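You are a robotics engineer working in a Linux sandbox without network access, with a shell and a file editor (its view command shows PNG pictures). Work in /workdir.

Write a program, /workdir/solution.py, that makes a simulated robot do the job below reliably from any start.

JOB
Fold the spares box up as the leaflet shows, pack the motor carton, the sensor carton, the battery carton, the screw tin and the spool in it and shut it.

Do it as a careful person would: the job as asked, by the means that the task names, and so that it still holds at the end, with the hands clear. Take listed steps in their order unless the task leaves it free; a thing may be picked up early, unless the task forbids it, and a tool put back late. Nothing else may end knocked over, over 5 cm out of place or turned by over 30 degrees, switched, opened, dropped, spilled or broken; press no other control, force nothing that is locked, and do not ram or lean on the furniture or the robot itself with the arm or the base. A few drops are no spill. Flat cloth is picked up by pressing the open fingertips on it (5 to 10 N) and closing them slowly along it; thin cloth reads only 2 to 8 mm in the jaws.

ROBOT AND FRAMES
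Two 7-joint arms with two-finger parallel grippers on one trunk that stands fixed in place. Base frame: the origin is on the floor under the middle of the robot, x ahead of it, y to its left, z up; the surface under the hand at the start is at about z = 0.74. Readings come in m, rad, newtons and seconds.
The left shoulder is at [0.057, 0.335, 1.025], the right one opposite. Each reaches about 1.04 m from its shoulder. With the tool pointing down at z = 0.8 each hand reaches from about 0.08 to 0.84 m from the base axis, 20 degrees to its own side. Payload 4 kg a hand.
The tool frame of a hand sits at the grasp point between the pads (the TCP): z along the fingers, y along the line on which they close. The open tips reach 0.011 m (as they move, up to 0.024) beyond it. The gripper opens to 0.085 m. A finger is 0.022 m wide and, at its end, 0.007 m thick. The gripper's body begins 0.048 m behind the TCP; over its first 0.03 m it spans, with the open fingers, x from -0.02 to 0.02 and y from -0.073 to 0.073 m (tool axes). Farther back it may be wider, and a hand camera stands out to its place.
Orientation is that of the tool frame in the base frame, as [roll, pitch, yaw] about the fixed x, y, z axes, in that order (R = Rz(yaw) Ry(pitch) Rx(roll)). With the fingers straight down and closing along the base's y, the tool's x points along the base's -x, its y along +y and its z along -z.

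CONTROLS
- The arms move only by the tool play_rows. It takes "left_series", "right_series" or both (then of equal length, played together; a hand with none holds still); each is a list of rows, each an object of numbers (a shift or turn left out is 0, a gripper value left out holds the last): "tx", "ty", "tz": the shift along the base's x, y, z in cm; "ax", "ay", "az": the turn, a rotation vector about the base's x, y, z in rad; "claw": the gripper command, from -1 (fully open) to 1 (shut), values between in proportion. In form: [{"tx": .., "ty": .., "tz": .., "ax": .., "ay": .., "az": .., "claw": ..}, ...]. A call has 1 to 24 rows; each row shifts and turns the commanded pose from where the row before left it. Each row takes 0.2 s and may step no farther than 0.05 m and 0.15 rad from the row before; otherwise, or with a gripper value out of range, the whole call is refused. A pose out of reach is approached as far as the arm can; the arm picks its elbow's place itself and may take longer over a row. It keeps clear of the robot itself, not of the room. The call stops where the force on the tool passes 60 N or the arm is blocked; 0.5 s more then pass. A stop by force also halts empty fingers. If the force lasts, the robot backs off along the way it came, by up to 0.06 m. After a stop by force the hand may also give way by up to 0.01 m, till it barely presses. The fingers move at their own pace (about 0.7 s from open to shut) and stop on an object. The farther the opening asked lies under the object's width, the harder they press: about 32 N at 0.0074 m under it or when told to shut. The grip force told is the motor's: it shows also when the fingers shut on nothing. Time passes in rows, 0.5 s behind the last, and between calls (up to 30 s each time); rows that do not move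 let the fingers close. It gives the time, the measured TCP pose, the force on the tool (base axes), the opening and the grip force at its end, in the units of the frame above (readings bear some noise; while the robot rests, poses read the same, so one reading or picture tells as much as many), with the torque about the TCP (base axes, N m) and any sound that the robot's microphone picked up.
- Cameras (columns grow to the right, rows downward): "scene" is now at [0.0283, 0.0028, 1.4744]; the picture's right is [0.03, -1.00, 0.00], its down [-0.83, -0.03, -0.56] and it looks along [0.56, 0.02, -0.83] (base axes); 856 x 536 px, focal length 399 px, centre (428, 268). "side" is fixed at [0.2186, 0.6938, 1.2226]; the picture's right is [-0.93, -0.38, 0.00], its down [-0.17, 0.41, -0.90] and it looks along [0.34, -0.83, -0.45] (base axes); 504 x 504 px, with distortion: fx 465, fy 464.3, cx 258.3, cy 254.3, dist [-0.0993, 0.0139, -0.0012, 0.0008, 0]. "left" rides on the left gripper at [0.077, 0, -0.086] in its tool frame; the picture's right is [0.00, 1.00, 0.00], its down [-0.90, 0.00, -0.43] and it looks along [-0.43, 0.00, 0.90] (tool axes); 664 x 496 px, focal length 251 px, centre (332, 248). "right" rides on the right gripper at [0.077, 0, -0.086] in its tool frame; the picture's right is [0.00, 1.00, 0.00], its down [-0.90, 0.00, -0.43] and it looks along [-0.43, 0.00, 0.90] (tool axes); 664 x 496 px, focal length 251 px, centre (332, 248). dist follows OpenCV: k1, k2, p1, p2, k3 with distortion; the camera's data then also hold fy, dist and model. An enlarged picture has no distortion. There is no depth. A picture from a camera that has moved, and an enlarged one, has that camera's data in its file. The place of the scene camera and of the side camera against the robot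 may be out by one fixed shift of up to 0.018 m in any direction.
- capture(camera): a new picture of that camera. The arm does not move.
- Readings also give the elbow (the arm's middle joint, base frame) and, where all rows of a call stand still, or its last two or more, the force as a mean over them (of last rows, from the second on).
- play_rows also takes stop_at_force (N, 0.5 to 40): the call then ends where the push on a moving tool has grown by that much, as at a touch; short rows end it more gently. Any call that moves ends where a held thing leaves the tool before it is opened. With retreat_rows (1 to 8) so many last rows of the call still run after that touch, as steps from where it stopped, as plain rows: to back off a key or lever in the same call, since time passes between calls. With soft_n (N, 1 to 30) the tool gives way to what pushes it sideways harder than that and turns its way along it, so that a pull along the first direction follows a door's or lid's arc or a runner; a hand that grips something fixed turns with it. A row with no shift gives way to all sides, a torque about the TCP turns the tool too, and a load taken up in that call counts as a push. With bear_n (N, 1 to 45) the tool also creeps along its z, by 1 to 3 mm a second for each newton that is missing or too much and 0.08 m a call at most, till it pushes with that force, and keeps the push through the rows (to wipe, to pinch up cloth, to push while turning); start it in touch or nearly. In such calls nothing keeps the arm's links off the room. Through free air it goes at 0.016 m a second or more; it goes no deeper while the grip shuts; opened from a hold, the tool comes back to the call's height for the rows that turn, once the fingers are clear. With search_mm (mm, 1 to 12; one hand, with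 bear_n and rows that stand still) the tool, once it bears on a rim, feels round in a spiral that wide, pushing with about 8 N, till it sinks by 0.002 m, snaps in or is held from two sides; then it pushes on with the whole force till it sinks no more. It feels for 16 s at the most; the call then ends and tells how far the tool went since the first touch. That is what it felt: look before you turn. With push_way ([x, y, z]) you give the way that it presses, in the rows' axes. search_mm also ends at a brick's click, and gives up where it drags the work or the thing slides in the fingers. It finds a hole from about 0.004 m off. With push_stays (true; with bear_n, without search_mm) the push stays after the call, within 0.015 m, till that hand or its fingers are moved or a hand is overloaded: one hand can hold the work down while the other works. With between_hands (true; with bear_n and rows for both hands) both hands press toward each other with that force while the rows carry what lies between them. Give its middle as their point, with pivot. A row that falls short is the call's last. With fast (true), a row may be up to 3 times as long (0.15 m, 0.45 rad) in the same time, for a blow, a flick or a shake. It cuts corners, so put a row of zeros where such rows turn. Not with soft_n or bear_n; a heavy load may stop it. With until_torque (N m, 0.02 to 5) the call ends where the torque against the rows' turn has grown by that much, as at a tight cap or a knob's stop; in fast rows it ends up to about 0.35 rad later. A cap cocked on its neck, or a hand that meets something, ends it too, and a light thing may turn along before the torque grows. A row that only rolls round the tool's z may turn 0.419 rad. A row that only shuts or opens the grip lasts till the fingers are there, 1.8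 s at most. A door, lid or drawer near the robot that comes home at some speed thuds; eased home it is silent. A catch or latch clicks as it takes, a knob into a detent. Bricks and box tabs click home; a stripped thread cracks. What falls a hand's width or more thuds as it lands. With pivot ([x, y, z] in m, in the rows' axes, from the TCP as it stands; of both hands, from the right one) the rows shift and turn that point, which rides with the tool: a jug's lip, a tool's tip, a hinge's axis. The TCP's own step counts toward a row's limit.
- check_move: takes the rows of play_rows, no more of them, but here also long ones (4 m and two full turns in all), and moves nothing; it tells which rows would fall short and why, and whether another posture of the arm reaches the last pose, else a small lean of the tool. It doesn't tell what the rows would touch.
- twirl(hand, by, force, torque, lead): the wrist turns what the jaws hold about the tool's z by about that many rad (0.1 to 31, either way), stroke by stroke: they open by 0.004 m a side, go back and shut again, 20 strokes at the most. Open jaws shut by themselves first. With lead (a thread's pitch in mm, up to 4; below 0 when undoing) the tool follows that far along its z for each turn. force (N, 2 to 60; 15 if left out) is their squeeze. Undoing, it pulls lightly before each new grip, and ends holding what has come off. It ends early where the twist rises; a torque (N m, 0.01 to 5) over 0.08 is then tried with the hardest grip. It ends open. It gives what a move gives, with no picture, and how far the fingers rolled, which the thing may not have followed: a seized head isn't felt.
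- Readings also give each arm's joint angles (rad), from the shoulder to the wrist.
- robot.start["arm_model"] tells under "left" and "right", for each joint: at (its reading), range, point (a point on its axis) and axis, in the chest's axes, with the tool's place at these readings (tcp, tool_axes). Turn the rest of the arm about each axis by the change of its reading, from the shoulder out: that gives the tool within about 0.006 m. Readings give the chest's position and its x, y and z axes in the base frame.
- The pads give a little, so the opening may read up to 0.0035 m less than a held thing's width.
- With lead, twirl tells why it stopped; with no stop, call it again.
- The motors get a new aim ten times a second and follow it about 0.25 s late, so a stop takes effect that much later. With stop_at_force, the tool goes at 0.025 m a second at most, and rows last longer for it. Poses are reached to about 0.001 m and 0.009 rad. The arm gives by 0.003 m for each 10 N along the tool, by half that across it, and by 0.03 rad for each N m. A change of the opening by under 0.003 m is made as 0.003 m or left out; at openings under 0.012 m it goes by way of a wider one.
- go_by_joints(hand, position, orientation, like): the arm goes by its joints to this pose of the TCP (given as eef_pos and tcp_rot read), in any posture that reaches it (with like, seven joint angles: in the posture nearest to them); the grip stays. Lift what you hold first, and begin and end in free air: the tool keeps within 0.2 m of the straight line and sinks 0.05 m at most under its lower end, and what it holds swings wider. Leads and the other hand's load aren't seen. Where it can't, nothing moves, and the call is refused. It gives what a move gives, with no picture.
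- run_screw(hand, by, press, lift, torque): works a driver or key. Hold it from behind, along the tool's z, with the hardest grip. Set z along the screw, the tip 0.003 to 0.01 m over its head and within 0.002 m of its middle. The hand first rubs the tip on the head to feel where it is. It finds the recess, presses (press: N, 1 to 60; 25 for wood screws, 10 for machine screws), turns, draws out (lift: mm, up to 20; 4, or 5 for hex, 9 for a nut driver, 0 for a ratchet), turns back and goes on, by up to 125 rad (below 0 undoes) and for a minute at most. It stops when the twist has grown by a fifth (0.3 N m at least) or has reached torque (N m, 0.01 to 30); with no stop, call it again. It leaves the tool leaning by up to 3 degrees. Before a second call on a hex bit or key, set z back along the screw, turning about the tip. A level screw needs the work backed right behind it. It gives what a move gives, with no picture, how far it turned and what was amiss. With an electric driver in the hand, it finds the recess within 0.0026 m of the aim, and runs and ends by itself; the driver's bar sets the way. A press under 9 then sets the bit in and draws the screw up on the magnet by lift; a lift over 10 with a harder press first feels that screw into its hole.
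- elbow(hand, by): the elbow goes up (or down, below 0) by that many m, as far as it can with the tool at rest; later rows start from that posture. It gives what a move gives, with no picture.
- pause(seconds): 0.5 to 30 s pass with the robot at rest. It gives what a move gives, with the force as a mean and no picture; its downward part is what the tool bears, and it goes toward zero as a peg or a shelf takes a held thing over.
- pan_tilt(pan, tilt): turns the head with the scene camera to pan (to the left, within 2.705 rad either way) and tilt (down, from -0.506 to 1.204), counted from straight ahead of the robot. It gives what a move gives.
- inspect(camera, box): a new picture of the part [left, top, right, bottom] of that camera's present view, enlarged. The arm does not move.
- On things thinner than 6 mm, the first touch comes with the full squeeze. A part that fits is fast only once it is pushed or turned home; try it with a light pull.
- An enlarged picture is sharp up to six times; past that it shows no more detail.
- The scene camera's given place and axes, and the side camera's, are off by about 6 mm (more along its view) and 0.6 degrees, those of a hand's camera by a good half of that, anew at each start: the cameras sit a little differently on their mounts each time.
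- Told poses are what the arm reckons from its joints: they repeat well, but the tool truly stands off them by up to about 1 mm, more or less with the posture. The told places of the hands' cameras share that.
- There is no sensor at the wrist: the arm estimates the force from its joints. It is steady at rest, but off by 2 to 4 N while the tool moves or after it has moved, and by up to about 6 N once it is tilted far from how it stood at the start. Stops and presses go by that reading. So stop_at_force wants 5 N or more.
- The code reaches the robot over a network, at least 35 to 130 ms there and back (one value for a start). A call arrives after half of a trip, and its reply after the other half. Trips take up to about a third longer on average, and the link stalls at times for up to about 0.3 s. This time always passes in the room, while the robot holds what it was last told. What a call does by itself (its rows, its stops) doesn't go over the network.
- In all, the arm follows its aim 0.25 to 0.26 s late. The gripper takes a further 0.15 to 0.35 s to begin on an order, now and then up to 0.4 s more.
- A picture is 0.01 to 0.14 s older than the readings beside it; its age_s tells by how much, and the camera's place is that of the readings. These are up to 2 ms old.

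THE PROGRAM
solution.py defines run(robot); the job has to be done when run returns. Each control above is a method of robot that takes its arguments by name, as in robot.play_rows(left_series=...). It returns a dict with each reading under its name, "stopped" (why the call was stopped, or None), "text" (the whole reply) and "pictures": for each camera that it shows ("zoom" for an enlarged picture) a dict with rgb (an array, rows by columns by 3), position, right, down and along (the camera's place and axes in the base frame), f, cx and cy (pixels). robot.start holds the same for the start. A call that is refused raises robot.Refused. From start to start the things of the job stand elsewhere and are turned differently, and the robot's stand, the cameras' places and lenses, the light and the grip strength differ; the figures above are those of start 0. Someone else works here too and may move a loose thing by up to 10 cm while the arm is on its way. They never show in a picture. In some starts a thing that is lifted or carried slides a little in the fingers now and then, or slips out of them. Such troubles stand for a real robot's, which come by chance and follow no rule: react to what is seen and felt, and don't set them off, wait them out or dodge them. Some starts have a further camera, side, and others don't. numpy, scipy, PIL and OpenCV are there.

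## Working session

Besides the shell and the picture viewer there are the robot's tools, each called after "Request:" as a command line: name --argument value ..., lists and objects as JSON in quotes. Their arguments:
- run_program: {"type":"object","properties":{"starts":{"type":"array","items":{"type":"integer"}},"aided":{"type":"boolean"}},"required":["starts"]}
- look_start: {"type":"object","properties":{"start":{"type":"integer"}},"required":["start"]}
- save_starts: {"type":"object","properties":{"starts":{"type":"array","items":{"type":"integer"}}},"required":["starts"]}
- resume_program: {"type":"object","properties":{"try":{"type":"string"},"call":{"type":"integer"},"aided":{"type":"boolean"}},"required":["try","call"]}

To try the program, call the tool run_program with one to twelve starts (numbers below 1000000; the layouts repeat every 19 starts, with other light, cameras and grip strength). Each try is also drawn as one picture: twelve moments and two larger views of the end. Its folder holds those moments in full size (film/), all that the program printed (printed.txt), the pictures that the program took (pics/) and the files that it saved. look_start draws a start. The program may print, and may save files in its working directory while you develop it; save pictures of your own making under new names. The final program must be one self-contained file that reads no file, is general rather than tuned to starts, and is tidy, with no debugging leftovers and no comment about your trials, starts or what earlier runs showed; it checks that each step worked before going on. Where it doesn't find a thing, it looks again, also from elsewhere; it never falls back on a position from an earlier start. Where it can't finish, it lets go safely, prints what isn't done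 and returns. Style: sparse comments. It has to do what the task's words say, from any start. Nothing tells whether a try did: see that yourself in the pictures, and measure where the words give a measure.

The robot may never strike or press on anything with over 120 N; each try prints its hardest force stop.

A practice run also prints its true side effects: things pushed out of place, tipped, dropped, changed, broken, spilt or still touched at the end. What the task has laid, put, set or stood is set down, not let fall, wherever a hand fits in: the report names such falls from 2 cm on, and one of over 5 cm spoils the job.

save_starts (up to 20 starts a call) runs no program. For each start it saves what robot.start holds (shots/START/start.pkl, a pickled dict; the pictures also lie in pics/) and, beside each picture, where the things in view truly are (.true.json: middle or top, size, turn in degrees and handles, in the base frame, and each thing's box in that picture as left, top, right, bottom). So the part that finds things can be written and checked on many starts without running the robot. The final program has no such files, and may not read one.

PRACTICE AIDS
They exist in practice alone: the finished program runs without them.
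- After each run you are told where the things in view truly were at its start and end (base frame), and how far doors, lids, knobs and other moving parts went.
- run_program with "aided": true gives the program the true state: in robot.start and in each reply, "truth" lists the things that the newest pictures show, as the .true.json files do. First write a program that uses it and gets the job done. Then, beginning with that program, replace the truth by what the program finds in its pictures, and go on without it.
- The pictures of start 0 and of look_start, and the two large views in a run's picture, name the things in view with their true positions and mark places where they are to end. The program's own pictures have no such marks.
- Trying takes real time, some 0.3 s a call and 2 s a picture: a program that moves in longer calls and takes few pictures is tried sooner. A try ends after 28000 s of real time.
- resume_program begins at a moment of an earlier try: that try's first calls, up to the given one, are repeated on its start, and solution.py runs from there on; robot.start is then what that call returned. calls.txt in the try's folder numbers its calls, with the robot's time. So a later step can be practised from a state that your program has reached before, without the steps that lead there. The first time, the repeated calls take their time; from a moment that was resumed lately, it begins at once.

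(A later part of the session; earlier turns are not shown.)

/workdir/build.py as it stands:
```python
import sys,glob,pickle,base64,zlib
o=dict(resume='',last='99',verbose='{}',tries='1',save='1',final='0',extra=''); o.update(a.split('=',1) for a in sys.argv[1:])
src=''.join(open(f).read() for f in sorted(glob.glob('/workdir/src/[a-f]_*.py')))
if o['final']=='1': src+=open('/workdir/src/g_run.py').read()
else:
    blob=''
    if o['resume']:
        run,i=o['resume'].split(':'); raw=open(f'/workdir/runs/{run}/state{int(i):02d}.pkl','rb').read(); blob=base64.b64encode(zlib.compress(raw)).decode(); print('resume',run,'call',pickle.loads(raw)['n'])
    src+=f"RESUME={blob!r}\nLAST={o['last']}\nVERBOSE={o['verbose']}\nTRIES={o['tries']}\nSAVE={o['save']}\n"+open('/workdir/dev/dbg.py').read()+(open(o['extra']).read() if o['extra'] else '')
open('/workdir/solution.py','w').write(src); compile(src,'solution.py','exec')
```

```bash
cd /workdir && ls && ls runs | tail -20 && wc -l src/* dev/dbg.py build.py
```

```text
__pycache__
build.py
dev
geo.py
ov.py
pics
runs
shots
solution.py
src
start0
033_start3
034_start3
035_start3
036_start1
036_start12
036_start16
036_start3
037_start0
037_start1
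037_start2
037_start3
037_start4
037_start5
037_start6
037_start7
037_start8
037_start9
038_start0
038_start1
039_start1
  158 src/a_model.py
  224 src/b_track.py
  119 src/c_things.py
  169 src/d_arms.py
  220 src/e_cell.py
  339 src/f_job.py
   74 dev/dbg.py
   10 build.py
 1313 total
```

```bash
cd /workdir && cat src/a_model.py src/b_track.py
```

```text
"""Fold the spares box, pack the five spares in it and shut it.

Lengths are in mm and angles in degrees. The world frame is the base frame, moved up to the table top.
The box frame lies in the middle of the box's floor: x toward the robot, y toward the lid.
Hand F works on the front wall's side of the box, hand L on the lid's side.
"""
from collections import Counter, namedtuple

import cv2
import numpy as np
from scipy.spatial import cKDTree
from scipy.spatial.transform import Rotation

X, Y, Z = np.eye(3)
TABLE = 740 * Z
SIGNS = {'+': 1, '-': -1}


class Failed(Exception):
    pass


class Lost(Failed):
    pass


def sin(a):
    return np.sin(np.radians(a))


def cos(a):
    return np.cos(np.radians(a))


def norm(v):
    return np.linalg.norm(v, axis=-1)


def unit(v):
    v = np.asarray(v, float)
    return v / (norm(v)[..., None] + 1e-12)


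def turn(v):
    return Rotation.from_rotvec(np.asarray(v, float), degrees=True).as_matrix()


def wrap(a, period=360):
    return (a + period / 2) % period - period / 2


def grid(xs, ys, zs):
    return np.stack(np.meshgrid(xs, ys, zs, indexing='ij'), -1).astype(float)


# ---------------------------------------------------------------- the blank

CARD = 1.5
SIDE, END, WALL = 91.5, 76.7, 48.0
EAR, TOP, INNER = 73.2, 6.6, 45.0
LID, LID_SIDE, FLAP, WING = 143.0, 87.1, 39.3, 40.0
LID_END = END + WALL + LID


class Panel:
    """A convex panel in the flat blank. A corner (x, y, 1) begins a cut edge, (x, y, 0) a crease."""

    def __init__(self, name, parent, hinge, outward, corners):
        self.name, self.parent = name, parent
        self.hinge, self.outward = np.array([*hinge, CARD]), outward
        self.axis = np.cross(outward, Z)
        corners = np.array(corners, float)
        self.outline = corners[:, :2]
        ends = np.roll(self.outline, -1, 0)
        normals = unit((ends - self.outline) @ [[0, -1], [1, 0]])
        self.normals = normals * np.sign(((self.outline - self.outline.mean(0)) * normals).sum(1))[:, None]
        self.limits = (self.outline * self.normals).sum(1)
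        rim = []
        for a, b, n, cut in zip(self.outline, ends, self.normals, corners[:, 2]):
            count = int(norm(b - a) / 5)
            rim += [[*(a + (b - a) * (i + .5) / count), CARD, *n, 0, cut] for i in range(count)]
        self.rim = np.array(rim)
        inside = grid(np.arange(-140, 140, 10), np.arange(-180, 310, 10), CARD).reshape(-1, 3)
        self.points = np.r_[self.rim[:, :3], inside[self.outside(inside) < 0]]

    def outside(self, flat):
        return (flat[..., :2] @ self.normals.T - self.limits).max(-1)


def make_panels():
    def band(name, parent, y0, y1, x0, x1, last=0):
        corners = [(x0, y0, parent is not None), (x1, y1, last), (-x1, y1, parent is not None), (-x0, y0, 0)]
        return Panel(name, parent, (0, y0), np.sign(y1) * Y, corners)

    top = -END - WALL
    panels = [band('floor', None, -END, END, SIDE, SIDE),
              band('front', 'floor', -END, top, 92.3, 92.3),
              band('top', 'front', top, top - TOP, 88.4, 88.4),
              band('inner', 'top', top - TOP, top - TOP - INNER, 88.4, 85.9, 1),
              band('back', 'floor', END, END + WALL, 91.5, 91.5),
              band('lid', 'back', END + WALL, LID_END, LID_SIDE, LID_SIDE),
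              band('flap', 'lid', LID_END, LID_END + FLAP, 82, 70, 1)]
    for s, g in SIGNS.items():
        def sided(name, parent, hinge, outward, corners):
            panels.append(Panel(name + s, parent, (g * hinge[0], hinge[1]), outward,
                                [(g * x, y, cut) for x, y, cut in corners]))
        sided('side', 'floor', (SIDE, 0), g * X,
              [(SIDE, -EAR, 0), (SIDE + WALL, -EAR, 1), (SIDE + WALL, EAR, 0), (SIDE, EAR, 0)])
        for name, v, end in (('front ear', -1, 132.2), ('back ear', 1, 128.8)):
            sided(name, 'side' + s, (0, v * EAR), v * Y,
                  [(94.3, v * EAR, 1), (94.3, v * end, 1), (127, v * end, 1), (137.5, v * (end - 20), 1),
                   (137.5, v * EAR, 0)])
        sided('wing', 'lid', (LID_SIDE, 0), g * X,
              [(LID_SIDE, 131, 1), (95, 132.5, 1), (102, 137, 1), (110, 145.5, 1), (118.5, 159, 1), (127, 174, 1),
               (127, 245.5, 1), (LID_SIDE, 260.5, 0)])
        sided('tab', 'inner', (0, 0), -Y, [(32.5, -175, 0), (33.5, -179.2, 1), (66.5, -179.2, 0), (67.5, -175, 0)])
    return {p.name: p for p in panels}


PANELS = make_panels()
CREASES = [n for n in PANELS if n != 'floor' and not n.startswith('tab')]
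CAMERAS = ('scene', 'left', 'right')
POSE = ('x', 'y', 'yaw')


def box_frame(state):
    axes = turn(Z * state['yaw'])
    if axes[0, 0] > 0:
        axes = axes * [-1, 1, 1]
    return axes, np.array([state['x'], state['y'], 0.])


def panel_frames(state):
    frames = {}
    for name, p in PANELS.items():
        if p.parent is None:
            frames[name] = box_frame(state)
        else:
            axes, origin = frames[p.parent]
            fold = turn(p.axis * state.get(name, 0))
            frames[name] = axes @ fold, origin + axes @ (p.hinge - fold @ p.hinge)
    return frames


def in_box(state, points):
    axes, origin = box_frame(state)
    return (points - origin) @ axes


def blank_distance(state, points):
    flat = in_box(state, points)
    return np.min([p.outside(flat) for p in PANELS.values()], 0)


def card_points(state):
    return np.concatenate([origin + PANELS[n].points @ axes.T for n, (axes, origin) in panel_frames(state).items()])


# ---------------------------------------------------------------- seeing the box

class View:
    """A picture. 'links' are capsules around the arms, which hide what lies behind them."""

    def __init__(self, camera, picture, links=()):
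        self.camera, self.links, self.mounts = camera, links, [camera]
        self.rgb = np.asarray(picture['rgb'], np.float32)
        self.told_place = np.array(picture['position']) * 1000 - TABLE
        self.told_axes = np.array([picture['right'], picture['down'], picture['along']]).T
        self.f, self.centre = picture['f'], np.array([picture['cx'], picture['cy']]) - .5
        self.size = np.array(self.rgb.shape[1::-1])
        soft = cv2.GaussianBlur(self.rgb, (0, 0), .7)
        self.level = np.minimum(soft[..., 1], soft[..., 2])
        self.teal = self.level - soft[..., 0] - np.maximum(0, abs(soft[..., 1] - soft[..., 2]) - .2 * self.level)
        self.mount({})

    def mount(self, state):
        error = np.array([sum(state.get((m, i), 0.) for m in self.mounts) for i in range(6)])
        self.place = self.told_place + self.told_axes @ error[:3]
        self.axes = self.told_axes @ turn(error[3:])
        return self

    def project(self, points):
        q = (np.asarray(points, float) - self.place) @ self.axes
        return self.centre + self.f * q[..., :2] / np.maximum(q[..., 2:], 1)

    def rays(self, pixels):
        q = (np.asarray(pixels, float) - self.centre) / self.f
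        return unit(np.concatenate([q, np.ones_like(q[..., :1])], -1) @ self.axes.T)

    def ground(self, pixels, height=0):
        rays = self.rays(pixels)
        return self.place + rays * ((height - self.place[2]) / rays[..., 2:])

    def read(self, image, pixels):
        return cv2.remap(image, np.asarray(pixels, np.float32), None, cv2.INTER_LINEAR)

    def shows(self, points):
        shape, points = np.shape(points)[:-1], np.reshape(points, (-1, 3))
        pixels = self.project(points)
        seen = ((pixels > 3) & (pixels < self.size - 4)).all(-1)
        rays, depth = unit(points - self.place), norm(points - self.place)
        for a, b, radius in self.links:
            for ball in np.linspace(a, b, int(norm(b - a) / radius * 1.5) + 2) - self.place:
                along = np.clip(rays @ ball, 0, depth)
                seen &= ball @ ball - 2 * along * (rays @ ball) + along ** 2 > radius ** 2
        return seen.reshape(shape)


class Edges:
    """The borders of teal faces that a view should show, if the box is in the given state."""

    def __init__(self, view, state, names=PANELS):
        self.view = view.mount(state)
        frames = panel_frames(state)
        face = {n: CARD * np.sign((view.place - o) @ a[:, 2] - CARD) for n, (a, o) in frames.items()}
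        self.names = list(names)
        self.owner = np.concatenate([[i] * len(PANELS[n].rim) for i, n in enumerate(self.names)])
        rim = np.concatenate([PANELS[n].rim for n in self.names])
        lift = np.array([face[n] for n in self.names])[self.owner, None] * Z
        self.flat = rim[:, :3] + lift
        points = self.place(frames, self.flat)
        self.pixels = view.project(points)
        along = view.project(self.place(frames, self.flat + np.cross(Z, rim[:, 3:6]))) - self.pixels
        across = unit(along @ [[0, -1], [1, 0]])
        inward = view.project(self.place(frames, self.flat - 10 * rim[:, 3:6])) - self.pixels
        breadth = (inward * across).sum(1)
        self.normals = -across * np.sign(breadth)[:, None]
        cut = ((view.project(self.place(frames, self.flat - 2 * lift)) - self.pixels) * self.normals).sum(1)

        def first_face(pixels):
            rays, nearest = view.rays(pixels), np.full(len(pixels), np.inf)
            for n, (axes, origin) in frames.items():
                eye, way = (view.place - origin) @ axes, rays @ axes
                t = (CARD + face[n] - eye[2]) / (way[:, 2] + 1e-12)
                hit = (t > 0) & (PANELS[n].outside(eye + t[:, None] * way) < .4)
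                nearest = np.where(hit, np.minimum(nearest, t), nearest)
            return nearest

        depth = norm(points - view.place)
        visible = (first_face(self.pixels) > depth - 1.5) & (abs(breadth) > 1.5) & view.shows(points)
        bare = np.isinf(first_face(self.pixels + 1.2 * self.normals))
        bare &= np.isinf(first_face(self.pixels + 3 * self.normals))
        keep = visible & (bare | ((rim[:, 6] > 0) & (cut > 1.2)))
        self.weight = np.where(rim[keep, 6] > 0, 1, .4)
        self.owner, self.flat = self.owner[keep], self.flat[keep]
        self.pixels, self.normals = self.pixels[keep], self.normals[keep]

    def place(self, frames, flat):
        axes, origins = (np.array([frames[n][i] for n in self.names])[self.owner] for i in (0, 1))
        return np.einsum('nij,nj->ni', axes, flat) + origins

    def search(self, span):
        """How far out, in pixels, the teal really ends at each border point, and whether it does."""
        if not len(self.pixels):
            return np.zeros(0), np.zeros(0, bool)
        steps = np.arange(-span - 2, span + 2.1, .5)
        line = self.pixels[:, None] + steps[:, None] * self.normals[:, None]
        sideways = (self.normals @ [[0, -1], [1, 0]])[:, None]
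        teal = np.mean([self.view.read(self.view.teal, line + k * sideways) for k in (-1.2, 0, 1.2)], 0)
        inside, level = teal[:, :-8], self.view.read(self.view.level, line)[:, :-8]
        drop = (inside - teal[:, 8:]) / np.maximum(inside, 12)
        valid = (inside > .22 * level + 4) & (drop > .35)
        slope = (teal[:, 2:-6] - teal[:, 6:-2]) / np.maximum(inside, teal.max(1, keepdims=True) / 2 + 6)
        steps, rows = steps[4:-4], np.arange(len(teal))
        peak = np.zeros_like(valid)
        peak[:, 1:-1] = (slope[:, 1:-1] >= slope[:, :-2]) & (slope[:, 1:-1] > slope[:, 2:])
        best = np.argmax((valid & peak) * np.minimum(slope, .5) * np.exp(-(steps / span) ** 2), 1)
        found = (valid & peak)[rows, best]
        best = np.clip(best, 1, len(steps) - 2)
        a, b, c = (slope[rows, best + k] for k in (-1, 0, 1))
        return steps[best] + .25 * np.clip((a - c) / np.minimum(a - 2 * b + c, -1e-6), -1, 1), found

    def support(self, span=3):
        offset, found = self.search(span)
        return self.weight * found * np.exp(-(offset / span * 1.3) ** 2)


def fit(views, state, spread, spans=(9, 6, 4, 3, 2), names=PANELS):
    """Moves the entries of the state that are named in 'spread' till the box's borders match the views."""
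    keys, sigma = list(spread), np.array(list(spread.values()), float)
    value = np.array([state.get(k, 0.) for k in keys])
    start = value * [isinstance(k, str) for k in keys]

    def full(v):
        return {**state, **dict(zip(keys, v))}

    for span in spans:
        edges = [Edges(view, full(value), names) for view in views]
        offset, found = (np.concatenate(part) for part in zip(*(e.search(span) for e in edges)))
        weight = found * np.concatenate([e.weight for e in edges])

        def error(v):
            s = full(v)
            frames = panel_frames(s)
            return np.concatenate([((e.view.mount(s).project(e.place(frames, e.flat)) - e.pixels) * e.normals).sum(1)
                                   for e in edges]) - offset

        base = error(value)
        slopes = np.array([(error(value + .01 * step) - base) * 100 for step in np.eye(len(keys))]).T
        change = np.zeros(len(keys))
        for scale in np.geomspace(span, span / 5, 6):
            w = .3 * weight / (1 + ((base + slopes @ change) / scale) ** 2) ** 2
            change = np.linalg.solve((slopes.T * w) @ slopes + np.diag(sigma ** -2),
                                     (start - value) / sigma ** 2 - slopes.T @ (w * base))
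        value = value + change
    return full(value)


def agreement(views, state, names=PANELS):
    support = np.concatenate([Edges(view, state, names).support() for view in views])
    return support.sum() / (len(support) + 5)


def with_children(names):
    names = list(names)
    for n, p in PANELS.items():
        if p.parent in names and n not in names:
            names.append(n)
    return names


def scan(views, state, options):
    """The likeliest of several changes to the state."""
    names = PANELS if set(options[0]) & set(POSE) else with_children(options[0])

    def score(option):
        edges = [Edges(view, {**state, **option}, names) for view in views]
        return sum((e.support(4) - .3 * e.weight).sum() for e in edges)

    return {**state, **max(options, key=score)}


GRID_STEP = 2.5
GRID = grid(np.arange(120, 950, GRID_STEP), np.arange(-620, 620, GRID_STEP), 0)[:, :, 0]


def silhouette(view, shapes):
    """The cells of GRID that convex shapes cover or hide in the view."""
    mask = np.zeros(GRID.shape[:2], np.uint8)
    for corners in shapes:
        cells = (view.ground(view.project(corners)) - GRID[0, 0])[:, 1::-1] / GRID_STEP
        cv2.fillConvexPoly(mask, cv2.convexHull(np.rint(cells).astype(np.int32)), 1)
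    return mask > 0


def box_shapes(state):
    return [origin + PANELS[n].outline @ axes[:, :2].T for n, (axes, origin) in panel_frames(state).items()]


def find_box(view, state, yaws):
    pixels = view.project(GRID)
    teal = view.read(view.teal, pixels) > .22 * view.read(view.level, pixels) + 4
    contours = cv2.findContours(teal.astype(np.uint8), cv2.RETR_EXTERNAL, cv2.CHAIN_APPROX_SIMPLE)[0]
    outline = max(contours, key=cv2.contourArea, default=None)
    if outline is None or cv2.contourArea(outline) * GRID_STEP ** 2 < 20000:
        raise Failed('the box is not in view')
    teal = cv2.drawContours(np.zeros(teal.shape, np.uint8), [outline], 0, 1, -1) > 0
    middle, options = GRID[teal].mean(0), []
    for yaw in yaws:
        option = {**state, 'x': middle[0], 'y': middle[1], 'yaw': yaw}
        for _ in range(3):
            model = silhouette(view, box_shapes(option))
            option['x'], option['y'], _ = [option['x'], option['y'], 0] + middle - GRID[model].mean(0)
        options.append(((model ^ teal).sum(), option))
    return min(options, key=lambda o: o[0])[1]


def calibrate(scene, hand_views, state):
    """The flat blank, seen from several sides, tells its own place and how each camera sits on its mount."""
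    def mount(name, shift, angle):
        return {(name, i): angle if i > 2 else shift for i in range(6)}

    pose = dict.fromkeys(POSE, 30)
    state = fit(hand_views, state, pose, (22, 14, 9))
    state = fit([scene], state, mount('scene', 12, .45), (36, 24, 14, 9))
    spread = {**pose, **mount('scene', 12, .45), **mount('left', 3, .25), **mount('right', 3, .25)}
    for number, view in enumerate(hand_views):
        view.mounts = [view.camera, number]
        spread.update(mount(number, .6, .08))
    return fit([scene, *hand_views], state, spread, (12, 9, 6, 4, 3, 2))
```

```bash
cd /workdir && cat src/c_things.py src/d_arms.py
```

```text
# ---------------------------------------------------------------- seeing the spares and the table

def ramp(value, low, high):
    return np.clip((value - low) / (high - low), 0, 1)


def tint(high, low):
    """How much the channels 'high' all exceed the channels 'low', in log units."""
    return lambda logs: np.min([logs[..., a] - logs[..., b] for a, b in zip(high, low)], 0)


class Spare:
    """Each spare has a label on top, inside a rim. 'slot' is its place on the box's floor."""

    def __init__(self, name, size, label, colour, slot):
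        self.name, self.colour, self.slot = name, colour, np.array([*slot, 2 * CARD])
        self.length, self.width, self.height = size
        self.round = self.length == self.width
        self.place, self.yaw, self.packed = None, 0, False
        if self.round:
            self.normals = np.array([[cos(a), sin(a), 0] for a in range(0, 360, 6)])
            self.border = self.normals * label[0] / 2
        else:
            sides = [(g * n, n @ [*label, 0] / 2, t, t @ [*label, 0] / 2 - 2)
                     for n, t in ((X, Y), (Y, X)) for g in (1, -1)]
            self.border = np.concatenate([n * d + np.linspace(-t * e, t * e, 15) for n, d, t, e in sides])
            self.normals = np.repeat([n for n, *_ in sides], 15, 0)

    def features(self, rgb):
        """For a picture at 1 mm a pixel: how much each pixel looks like the label, and like the rim."""
        logs = np.log(rgb + 15)
        light = logs.mean(-1)
        plain = 1 - ramp(np.ptp(logs - np.median(logs - light[..., None], (0, 1)).clip(-.2, .2), axis=-1), .15, .4)
        if self.colour is None:
            groove = cv2.morphologyEx(light, cv2.MORPH_BLACKHAT, np.ones((7, 7)))
            bright = ramp(light - cv2.dilate(light, np.ones((15, 15))), -.2, -.08)
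            return plain * bright * (1 - ramp(groove, .02, .1)), plain * ramp(groove, .03, .12)
        strength = self.colour(logs)
        if self.round:
            return ramp(strength, .3, .8), ramp(-strength, -.7, -.25) * ramp(-light, -4.9, -4.4)
        strength = strength / np.maximum(cv2.dilate(strength, np.ones((9, 9))), .3)
        return ramp(-strength, -.6, -.25) * ramp(light, 4.2, 4.7), ramp(strength, .2, .55)

    def rings(self, yaw):
        return [(self.border + d * self.normals) @ turn(Z * yaw).T for d in (-1.8, 1.3)]

    def match(self, view, middle, span):
        """The best match of the label within 'span' of 'middle': score, place, yaw."""
        half = int(span) + 40
        steps = np.arange(-half, half + 1)
        points = grid(steps, steps, 0)[:, :, 0] + middle + self.height * Z
        maps = [m.astype(np.float32) for m in self.features(view.read(view.rgb, view.project(points)))]
        options = []
        for yaw in [0] if self.round else range(0, 180, 4):
            total = 1
            for image, ring in zip(maps, self.rings(yaw)):
                kernel = np.zeros((71, 71), np.float32)
                np.add.at(kernel, tuple(np.rint(ring[:, :2] + 35).astype(int).T), 1 / len(ring))
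                total = total * cv2.filter2D(image, -1, kernel)[40:-40, 40:-40]
            options.append((total.max(), *np.add(np.unravel_index(total.argmax(), total.shape), 40), yaw))
        _, i, j, yaw = max(options)
        spots = grid(i + np.arange(-1.5, 1.6, .25), j + np.arange(-1.5, 1.6, .25), 0).reshape(-1, 1, 3)
        yaws = [0] if self.round else yaw + np.arange(-4, 4.1, .5)
        scores = np.array([np.prod([view.read(image, (spots + ring)[..., 1::-1]).mean(1)
                                    for image, ring in zip(maps, self.rings(a))], 0) for a in yaws])
        weights = np.maximum(scores - .95 * scores.max(), 0) + 1e-12
        spot = np.average(spots[:, 0], 0, weights.sum(0))
        return scores.max(), middle + spot - [half, half, 0], np.average(yaws, 0, weights.sum(1))

    def points(self):
        if self.round:
            foot = self.normals[::3] * self.width / 2
        else:
            foot = grid(np.linspace(-.5, .5, 9) * self.length, np.linspace(-.5, .5, 5) * self.width, 0).reshape(-1, 3)
        foot = self.place + foot @ turn(Z * self.yaw).T
        return np.r_[foot, foot + self.height * Z]


def make_spares():
    return [Spare('motor carton', (62, 28, 20), (56.5, 23), tint((0, 1), (2, 2)), (38, -27)),
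            Spare('sensor carton', (52, 30, 18), (47, 25), tint((0, 2), (1, 1)), (-50, 29)),
            Spare('battery carton', (56, 34, 17), (51, 29), tint((1, 2), (0, 1)), (-42, -24)),
            Spare('screw tin', (38, 38, 17), (32.5,), None, (57, 28)),
            Spare('spool', (42, 42, 18), (31.5,), tint((0, 0), (1, 2)), (7, 33))]


def morph(mask, operation, rows, columns):
    return cv2.morphologyEx(mask.astype(np.uint8), operation, np.ones((rows, columns))) > 0


def free_distance(taken):
    return cv2.distanceTransform((~taken).astype(np.uint8), cv2.DIST_L2, 5) * GRID_STEP


class Table:
    """The table's front edge, the joints between its tops, and what stands on it apart from the known shapes."""

    def __init__(self, view, shapes):
        logs = np.log(view.read(view.rgb, view.project(GRID)) + 15)
        light = cv2.GaussianBlur(logs.mean(-1), (0, 0), .8)
        hue = cv2.GaussianBlur(logs - logs.mean(-1, keepdims=True), (0, 0), 1)
        middle = abs(GRID[0, :, 1]) < 350
        self.edge = GRID[2 + np.argmax(np.median((light[4:124] - light[:120])[:, middle], 1)), 0, 0]
        known = morph(silhouette(view, shapes), cv2.MORPH_DILATE, 9, 9)
        self.top = (GRID[..., 0] > self.edge + 10) & view.shows(GRID)
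        bare = middle & (GRID[..., 0] < 800) & self.top & ~known
        marked = (norm(hue - np.median(hue[bare], 0)) > .2) | (light < np.median(light[bare]) - .7)
        marked |= cv2.morphologyEx(light, cv2.MORPH_GRADIENT, np.ones((3, 3))) > .12
        marked &= self.top & ~known
        thin = marked & ~morph(marked, cv2.MORPH_OPEN, 1, 9)
        seam = thin.sum(0) > .5 * (self.top & ~known).sum(0) + 10
        self.seams = GRID[0, seam, 1]
        marked &= ~morph(seam[None], cv2.MORPH_DILATE, 1, 7)
        _, labels, stats, _ = cv2.connectedComponentsWithStats(marked.astype(np.uint8))
        self.taken = morph(marked & (stats[labels, 4] > 40), cv2.MORPH_CLOSE, 15, 15)
        border = GRID[self.taken & ~morph(self.taken, cv2.MORPH_ERODE, 3, 3)][::2]
        self.points = np.concatenate([border + Z * z for z in range(10, 111, 20)])


# ---------------------------------------------------------------- the arms

OPEN = 85.2
WRIST = 309.5
Pose = namedtuple('Pose', 'place axes width')


def reach(width):
    """How far the fingertips stand beyond the TCP."""
    return np.sqrt(57.15 ** 2 - (width / 2 - 4.9) ** 2) - 32.04 - .9 * (1 - width / OPEN)


def lean(way, angle):
    """The direction of the fingers when the hand's body leans that way."""
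    return -Z * cos(angle) - unit(way) * sin(angle)


def tilt(z):
    axis = np.cross(-Z, z)
    return turn(unit(axis) * np.degrees(np.arctan2(norm(axis), -z[2])))


def clearance(poses, obstacles):
    """The least gap between the gripper, taken as a few balls, and a tree of points."""
    gaps = []
    for place, axes, width in poses:
        end = reach(width)
        balls = [(0, 0, -70, 42), (0, 0, -130, 55), (0, 0, -200, 55), (70, 0, -90, 32)]
        for g in (1, -1):
            balls += [(5, g * (width / 2 + 6), end - 7, 7), (-5, g * (width / 2 + 6), end - 7, 7),
                      (0, g * (width / 2 + 6), end - 24, 11), (0, g * (width / 2 + 9), end - 46, 14),
                      (0, g * (width / 4 + 32), -45, 20)]
        balls = np.array(balls)
        gaps.append((obstacles.query(place + balls[:, :3] @ axes.T)[0] - balls[:, 3]).min())
    return min(gaps)


class Hand:
    """A hand's swing tells where its camera stands: 0 toward the robot, 90 inward, 180 away, 270 outward."""

    def __init__(self, arms, name, side):
        self.arms, self.name, self.side = arms, name, side
        self.shoulder = np.array([60, 335 * side, 285.])
        self.aim = self.measured()

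    def reading(self, key):
        return np.array(self.arms.reply[f'{self.name}_{key}'], float)

    def measured(self):
        return Pose(self.reading('eef_pos') * 1000 - TABLE,
                    Rotation.from_euler('xyz', self.reading('tcp_rot')).as_matrix(), self.reading('width') * 1000)

    def settle(self):
        self.aim = self.measured()._replace(width=self.aim.width)

    def tips(self):
        place, axes, width = self.measured()
        return place + axes[:, 2] * reach(width)

    def links(self):
        place, axes, width = self.measured()
        elbow, wrist = self.reading('elbow') * 1000 - TABLE, place - WRIST * axes[:, 2]
        return [(self.shoulder, elbow, 70), (elbow, wrist, 60), (wrist, place - 90 * axes[:, 2], 58),
                (place + axes @ [0, 0, -105], place + axes @ [70, 0, -95], 36),
                *((place + axes @ [0, g * (width / 4 + 30), -55], place + axes @ [0, g * (width / 2 + 5), 12], 19)
                  for g in (1, -1))]

    def pose(self, tips, z, swing, width, finger=None):
        """'tips' lies midway between the fingertips, or at the pad's end of the finger on the given side."""
        x = tilt(z) @ [-cos(swing), -self.side * sin(swing), 0]
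        y = np.cross(z, x)
        place = tips - reach(width) * z
        if finger is not None:
            place = place - y * np.sign(y @ finger) * width / 2
        return Pose(place, np.c_[x, y, z], width)

    def reaches(self, pose):
        return 275 < norm(pose.place - WRIST * pose.axes[:, 2] - self.shoulder) < 715

    def swing_toward(self, way):
        return (np.degrees(np.arctan2(-self.side * way[1], -way[0])) + 35) % 360 - 35

    def swing(self, pose):
        return self.swing_toward(tilt(pose.axes[:, 2]).T @ pose.axes[:, 0])

    def route(self, goal, height):
        ends = []
        for pose in (self.aim, goal):
            tips = pose.place + reach(pose.width) * pose.axes[:, 2]
            ends.append(np.r_[tips[:2], max(tips[2], height), pose.axes[:, 2], self.swing(pose)])
        steps = np.linspace(*ends, int(max(abs(ends[1][6] - ends[0][6]) / 8, norm(ends[1][:3] - ends[0][:3]) / 46)) + 2)
        widths = [self.aim.width] + [goal.width] * (len(steps) - 1)
        return [self.pose(v[:3], unit(v[3:6]), v[6], w) for v, w in zip(steps, widths)] + [goal]

    def rows(self, poses, step):
        rows = []
        for pose in poses:
            shift = pose.place - self.aim.place
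            twist = Rotation.from_matrix(pose.axes @ self.aim.axes.T).as_rotvec()
            count = int(max(norm(shift) / step, norm(twist) / min(.148, step / 90))) + 1
            values = np.r_[shift / 10, twist] / count
            claw = np.clip(1 - 2 * pose.width / OPEN, -1, 1)
            rows += [dict(zip(('tx', 'ty', 'tz', 'ax', 'ay', 'az', 'claw'), map(float, (*values, claw))))] * count
            self.aim = pose
        return rows

    def go(self, poses, step=40, **options):
        return self.arms.move({self: poses}, step, **options)

    def travel(self, goal, height=130):
        self.go(self.route(goal, height), 48)

    def shifted(self, shift):
        return self.aim._replace(place=self.aim.place + shift)

    def set_width(self, width):
        self.go([self.aim._replace(width=width)])

    def touch(self, depth, force=6):
        if not self.go([self.shifted(-depth * Z)], stop_at_force=force)['stopped']:
            raise Failed('nothing was felt under the hand')

    def bear(self, force, shift=0):
        self.go([self.shifted(shift * k) for k in (0, 0, 0, 0, 1, 1, 1)],
                bear_n=force, push_stays=True, push_way=[0, 0, -1])

    def rise(self, height):
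        self.settle()
        self.go([self.shifted(height * Z)])
        self.settle()


class Arms:
    def __init__(self, robot):
        self.robot, self.reply, self.clicks = robot, robot.start, 0
        self.hands = Hand(self, 'left', 1), Hand(self, 'right', -1)

    def note(self, reply):
        self.reply = reply
        self.clicks += sum(line.count('click') for line in reply['text'].split('\n') if line.startswith('heard'))
        return reply

    def move(self, ways, step=40, **options):
        series = {hand: hand.rows(poses, step) for hand, poses in ways.items()}
        count = max(map(len, series.values()))
        for rows in series.values():
            rows += [{'tx': 0.}] * (count - len(rows))
        for first in range(0, count, 24):
            reply = self.note(self.robot.play_rows(
                **{hand.name + '_series': rows[first:first + 24] for hand, rows in series.items()}, **options))
            short = 'short by' in reply['text']
            if short or reply['stopped']:
                break
        if short or reply['stopped'] or 'bear_n' in options:
            for hand in series:
                hand.settle()
        if short:
            raise Failed(next(line for line in reply['text'].split('\n') if 'short by' in line))
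        if reply['stopped'] and 'stop_at_force' not in options:
            raise Failed(f'a move was stopped: {reply["stopped"]}')
        return reply

    def wait(self, seconds):
        self.note(self.robot.pause(seconds=seconds))

    def links(self):
        return [link for hand in self.hands for link in hand.links()]
```

```bash
cd /workdir && cat src/e_cell.py
```

```text
# ---------------------------------------------------------------- looking and handling

EASY_JOINTS = [-.5, .55, -1.05, 1.5, .48, 1.37, 2.55]
SQUEEZE = 3.5
Grasp = namedtuple('Grasp', 'hand z swing width')


class Cell:
    def __init__(self, robot):
        self.robot, self.arms, self.spares = robot, Arms(robot), make_spares()
        self.state = dict.fromkeys(CREASES, 0.)
        self.table, self.tried = None, Counter()

    # ---- moving

    def world(self, points):
        axes, origin = box_frame(self.state)
        return origin + np.asarray(points, float) @ axes.T

    def pose(self, hand, tips, z, swing, width, finger=None):
        """Hand.pose in the box frame."""
        axes, _ = box_frame(self.state)
        return hand.pose(self.world(tips), axes @ z, swing + wrap(hand.swing_toward(axes[:, 0])), width,
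                         None if finger is None else axes @ finger)

    def obstacles(self, without=None):
        return cKDTree(np.concatenate([self.table.points, card_points(self.state), *(
            s.points() for s in self.spares if s is not without and s.place is not None)]))

    def route(self, hand, goal, load=None):
        """The lowest way that passes clear over the box and all else."""
        if self.table:
            obstacles = self.obstacles(load)
            for height in range(80 if load else 110, 230, 30):
                route = hand.route(goal, height)
                if clearance(route[:-1], obstacles) > 22:
                    return route
        return hand.route(goal, 230)

    def travel(self, hand, goal, load=None):
        hand.go(self.route(hand, goal, load), 48)

    def park(self, *hands, swing=None):
        ways = {}
        for hand in hands or self.arms.hands:
            hand.settle()
            ways[hand] = self.route(hand, hand.pose(np.array([400, 420 * hand.side, 230]), -Z,
                                                    hand.swing(hand.aim) if swing is None else swing, hand.aim.width))
        self.arms.move(ways, 48)

    def unwind(self):
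        """Parks both arms in their usual posture."""
        self.park(swing=0)
        for hand in self.arms.hands:
            if abs(hand.reading('joint angles') - EASY_JOINTS).max() > 1:
                self.arms.note(self.robot.go_by_joints(
                    hand=hand.name, position=hand.reading('eef_pos').tolist(),
                    orientation=hand.reading('tcp_rot').tolist(), like=EASY_JOINTS))
                hand.settle()

    def back_off(self):
        for hand in self.arms.hands:
            hand.settle()
            if hand.aim.width < hand.measured().width - 1:
                hand.set_width(min(OPEN, hand.measured().width + 8))
            if hand.tips()[2] < 200:
                hand.rise(60)
        self.unwind()

    # ---- looking

    def capture(self, camera):
        self.arms.wait(.5)
        picture = self.robot.capture(camera=camera)['pictures'][camera]
        return View(camera, picture, self.arms.links() if camera == 'scene' else ()).mount(self.state)

    def zoom(self, points, margin=0):
        pixels = self.overview.mount(self.state).project(np.reshape(points, (-1, 3)))
        box = np.clip([pixels.min(0) - margin, pixels.max(0) + margin], 0, self.overview.size).astype(int)
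        picture = self.robot.inspect(camera='scene', box=box.ravel().tolist())['pictures']['zoom']
        return View('scene', picture, self.arms.links()).mount(self.state)

    def survey(self):
        self.unwind()
        self.arms.note(self.robot.pan_tilt(pan=0, tilt=1.0))
        self.overview = self.capture('scene')
        self.state = find_box(self.overview, self.state, range(0, 360, 3))
        self.F, self.L = self.arms.hands[::-1] if box_frame(self.state)[0][1, 1] > 0 else self.arms.hands
        scene, views = self.zoom(card_points(self.state), 12), []
        x, y, _ = np.clip(self.world(65 * Y), [410, -80, 0], [500, 80, 0])
        for hand in self.arms.hands:
            for dx, dy, z, swing in ((-90, 100, 170, 0), (0, -40, 150, 90), (60, 120, 190, 180), (0, 220, 160, 270)):
                hand.travel(hand.pose(np.array([x + dx, y + dy * hand.side, z]), -Z, swing, OPEN))
                views.append(self.capture(hand.name))
            self.park(hand, swing=0)
        self.state = calibrate(scene, views, self.state)
        if agreement([scene, *views], self.state) < .5:
            raise Failed('the pictures of the blank do not agree')
        self.find(self.spares)
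        self.table = Table(self.capture('scene'), box_shapes(self.state) + [s.points() for s in self.spares])

    def track(self, unsure=()):
        """Finds the box anew, and for each unsure crease the best of its listed angles."""
        unsure = dict(unsure)
        sure = [n for n in PANELS if n not in with_children(unsure)]
        extremes = [{**self.state, **{n: angles[i] for n, angles in unsure.items()}} for i in (0, -1)]
        view = self.zoom(np.concatenate([card_points(s) for s in extremes]), 10)
        state = fit([view], self.state, dict(x=10, y=10, yaw=3), (18, 10, 6, 3), sure)
        if agreement([view], state, sure) < .35:
            raise Lost('the box is not where it was')
        for name, angles in unsure.items():
            state = scan([view], state, [{name: a} for a in angles])
        self.state = fit([view], state, {**dict(x=2, y=2, yaw=.7), **dict.fromkeys(unsure, 3)}, (4, 3, 2))

    def recover(self):
        self.back_off()
        self.state = find_box(self.capture('scene'), self.state, self.state['yaw'] + np.arange(-45, 46, 3))

    def find(self, spares):
        """Looks for spares where they were, and then all over the table."""
        missing = []
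        for spare in spares:
            if spare.place is None or not self.spot(spare, self.zoom(spare.place + grid([-110, 110], [-110, 110], 0)),
                                                    spare.place * [1, 1, 0], 105, .5):
                missing.append(spare)
        best = {spare: (.45, None, 0) for spare in missing}
        for x in (680, 400):
            wanted = [s for s in missing if best[s][0] < .55]
            for y in (0, 270, -270) if wanted else ():
                view = self.zoom(grid([x - 180, x + 180], [y - 175, y + 175], 0))
                for spare in wanted:
                    best[spare] = max(best[spare], spare.match(view, np.array([x, y, 0.]), 155), key=lambda m: m[0])
        for spare in missing:
            _, spare.place, spare.yaw = best[spare]
        for spare in missing:
            if spare.place is None:
                raise Failed(f'the {spare.name} is not in view')

    def spot(self, spare, view, middle, span, least):
        score, place, yaw = spare.match(view, middle, span)
        if score > least:
            spare.place, spare.yaw = place, yaw
        return score > least

    # ---- picking and placing

    def grasp_pose(self, spare, grasp, gap):
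        tips = spare.place + Z * (3.5 + 11 * norm(grasp.z[:2]))
        tips = tips + grasp.z * [1, 1, 0] * spare.height / 3
        return grasp.hand.pose(tips, grasp.z, grasp.swing, grasp.width)._replace(width=grasp.width + gap)

    def plan_grasp(self, spare):
        obstacles, options = self.obstacles(spare), []
        for hand in self.arms.hands:
            turns = range(0, 360, 30) if spare.round else (0, 180)
            for swing in (hand.swing_toward(turn(Z * (spare.yaw + a)) @ X) for a in turns):
                for angle in (0, 5, 10, 15):
                    grasp = Grasp(hand, lean((hand.shoulder - spare.place) * [1, 1, 0], angle), swing, spare.width)
                    pose = self.grasp_pose(spare, grasp, 12)
                    poses = [pose._replace(place=pose.place + Z * z) for z in (0, 35, 70)]
                    if -15 < swing < 300 and all(map(hand.reaches, poses)):
                        roll = abs(np.degrees(pose.axes[2, 1]))
                        options.append((min(clearance(poses, obstacles), 12) - .2 * angle - .5 * roll
                                        - abs(swing) / 100 - norm(spare.place - hand.shoulder) / 100, grasp))
        if not options:
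            raise Failed(f'the {spare.name} is out of reach')
        return max(options, key=lambda o: o[0])[1]

    def pick(self, spare):
        self.find([spare])
        for _ in range(3):
            grasp, place, yaw = self.plan_grasp(spare), spare.place, spare.yaw
            hand, pose = grasp.hand, self.grasp_pose(spare, grasp, 12)
            self.travel(hand, pose._replace(place=pose.place + 70 * Z))
            view = self.capture(hand.name)
            if self.spot(spare, view, place, 8, .25):
                break
            if not self.spot(spare, view, place, 110, .45):
                raise Failed(f'the {spare.name} is not under the hand')
            if self.plan_grasp(spare).hand is not hand:
                self.park(hand)
        else:
            raise Failed(f'the {spare.name} does not stay put')
        grasp = grasp._replace(swing=grasp.swing + hand.side * wrap(spare.yaw - yaw, 180))
        pose = self.grasp_pose(spare, grasp, 12)
        hand.go([pose._replace(place=pose.place + Z * z) for z in (70, 26)])
        if hand.go([pose], stop_at_force=8)['stopped']:
            raise Failed(f'the fingers met something beside the {spare.name}')
        hand.set_width(spare.width - SQUEEZE)
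        if abs(hand.measured().width - spare.width + 1.5) > 3 or hand.reading('finger_force') < 5:
            raise Failed(f'the {spare.name} is not in the fingers')
        return grasp

    def put(self, spare, grasp, place, swing):
        """Sets the held spare down, level as it was picked, its middle at 'place'."""
        hand, obstacles = grasp.hand, self.obstacles(spare)
        level = np.c_[unit(np.cross(hand.aim.axes[:, 1], -Z)), unit(hand.aim.axes[:, 1] * [1, 1, 0]), -Z]
        pitch = np.degrees(np.arcsin(-grasp.z @ level[:, 0]))
        spare.place = place
        grasp = grasp._replace(swing=swing, z=lean([-cos(swing), -hand.side * sin(swing), 0], pitch))
        goal = self.grasp_pose(spare, grasp, -SQUEEZE)
        self.travel(hand, goal._replace(place=goal.place + 62 * Z), spare)
        score, seen, yaw = spare.match(self.capture(hand.name), place + 62 * Z, 25)
        if hand.reading('finger_force') < 5:
            raise Failed(f'the {spare.name} slipped out')
        if score > .3:
            error = 0 if spare.round else wrap(hand.swing_toward(turn(Z * yaw) @ X) - swing, 180)
            spare.place = 2 * place + 62 * Z - seen
            goal = self.grasp_pose(spare, grasp._replace(swing=swing - error), -SQUEEZE)
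            spare.place = place
        hand.go([goal._replace(place=goal.place + Z * z) for z in (62, 28)])
        hand.touch(36, 5)
        landed = hand.measured().place[2] - goal.place[2]
        hand.go([hand.shifted(.7 * Z)])
        hand.set_width(spare.width + 6)
        hand.go([hand.shifted(-grasp.z * 25), hand.shifted(Z * 85)])
        if not self.spot(spare, self.capture(hand.name), place, 25, .25):
            raise Failed(f'the {spare.name} is not where it was put')
```

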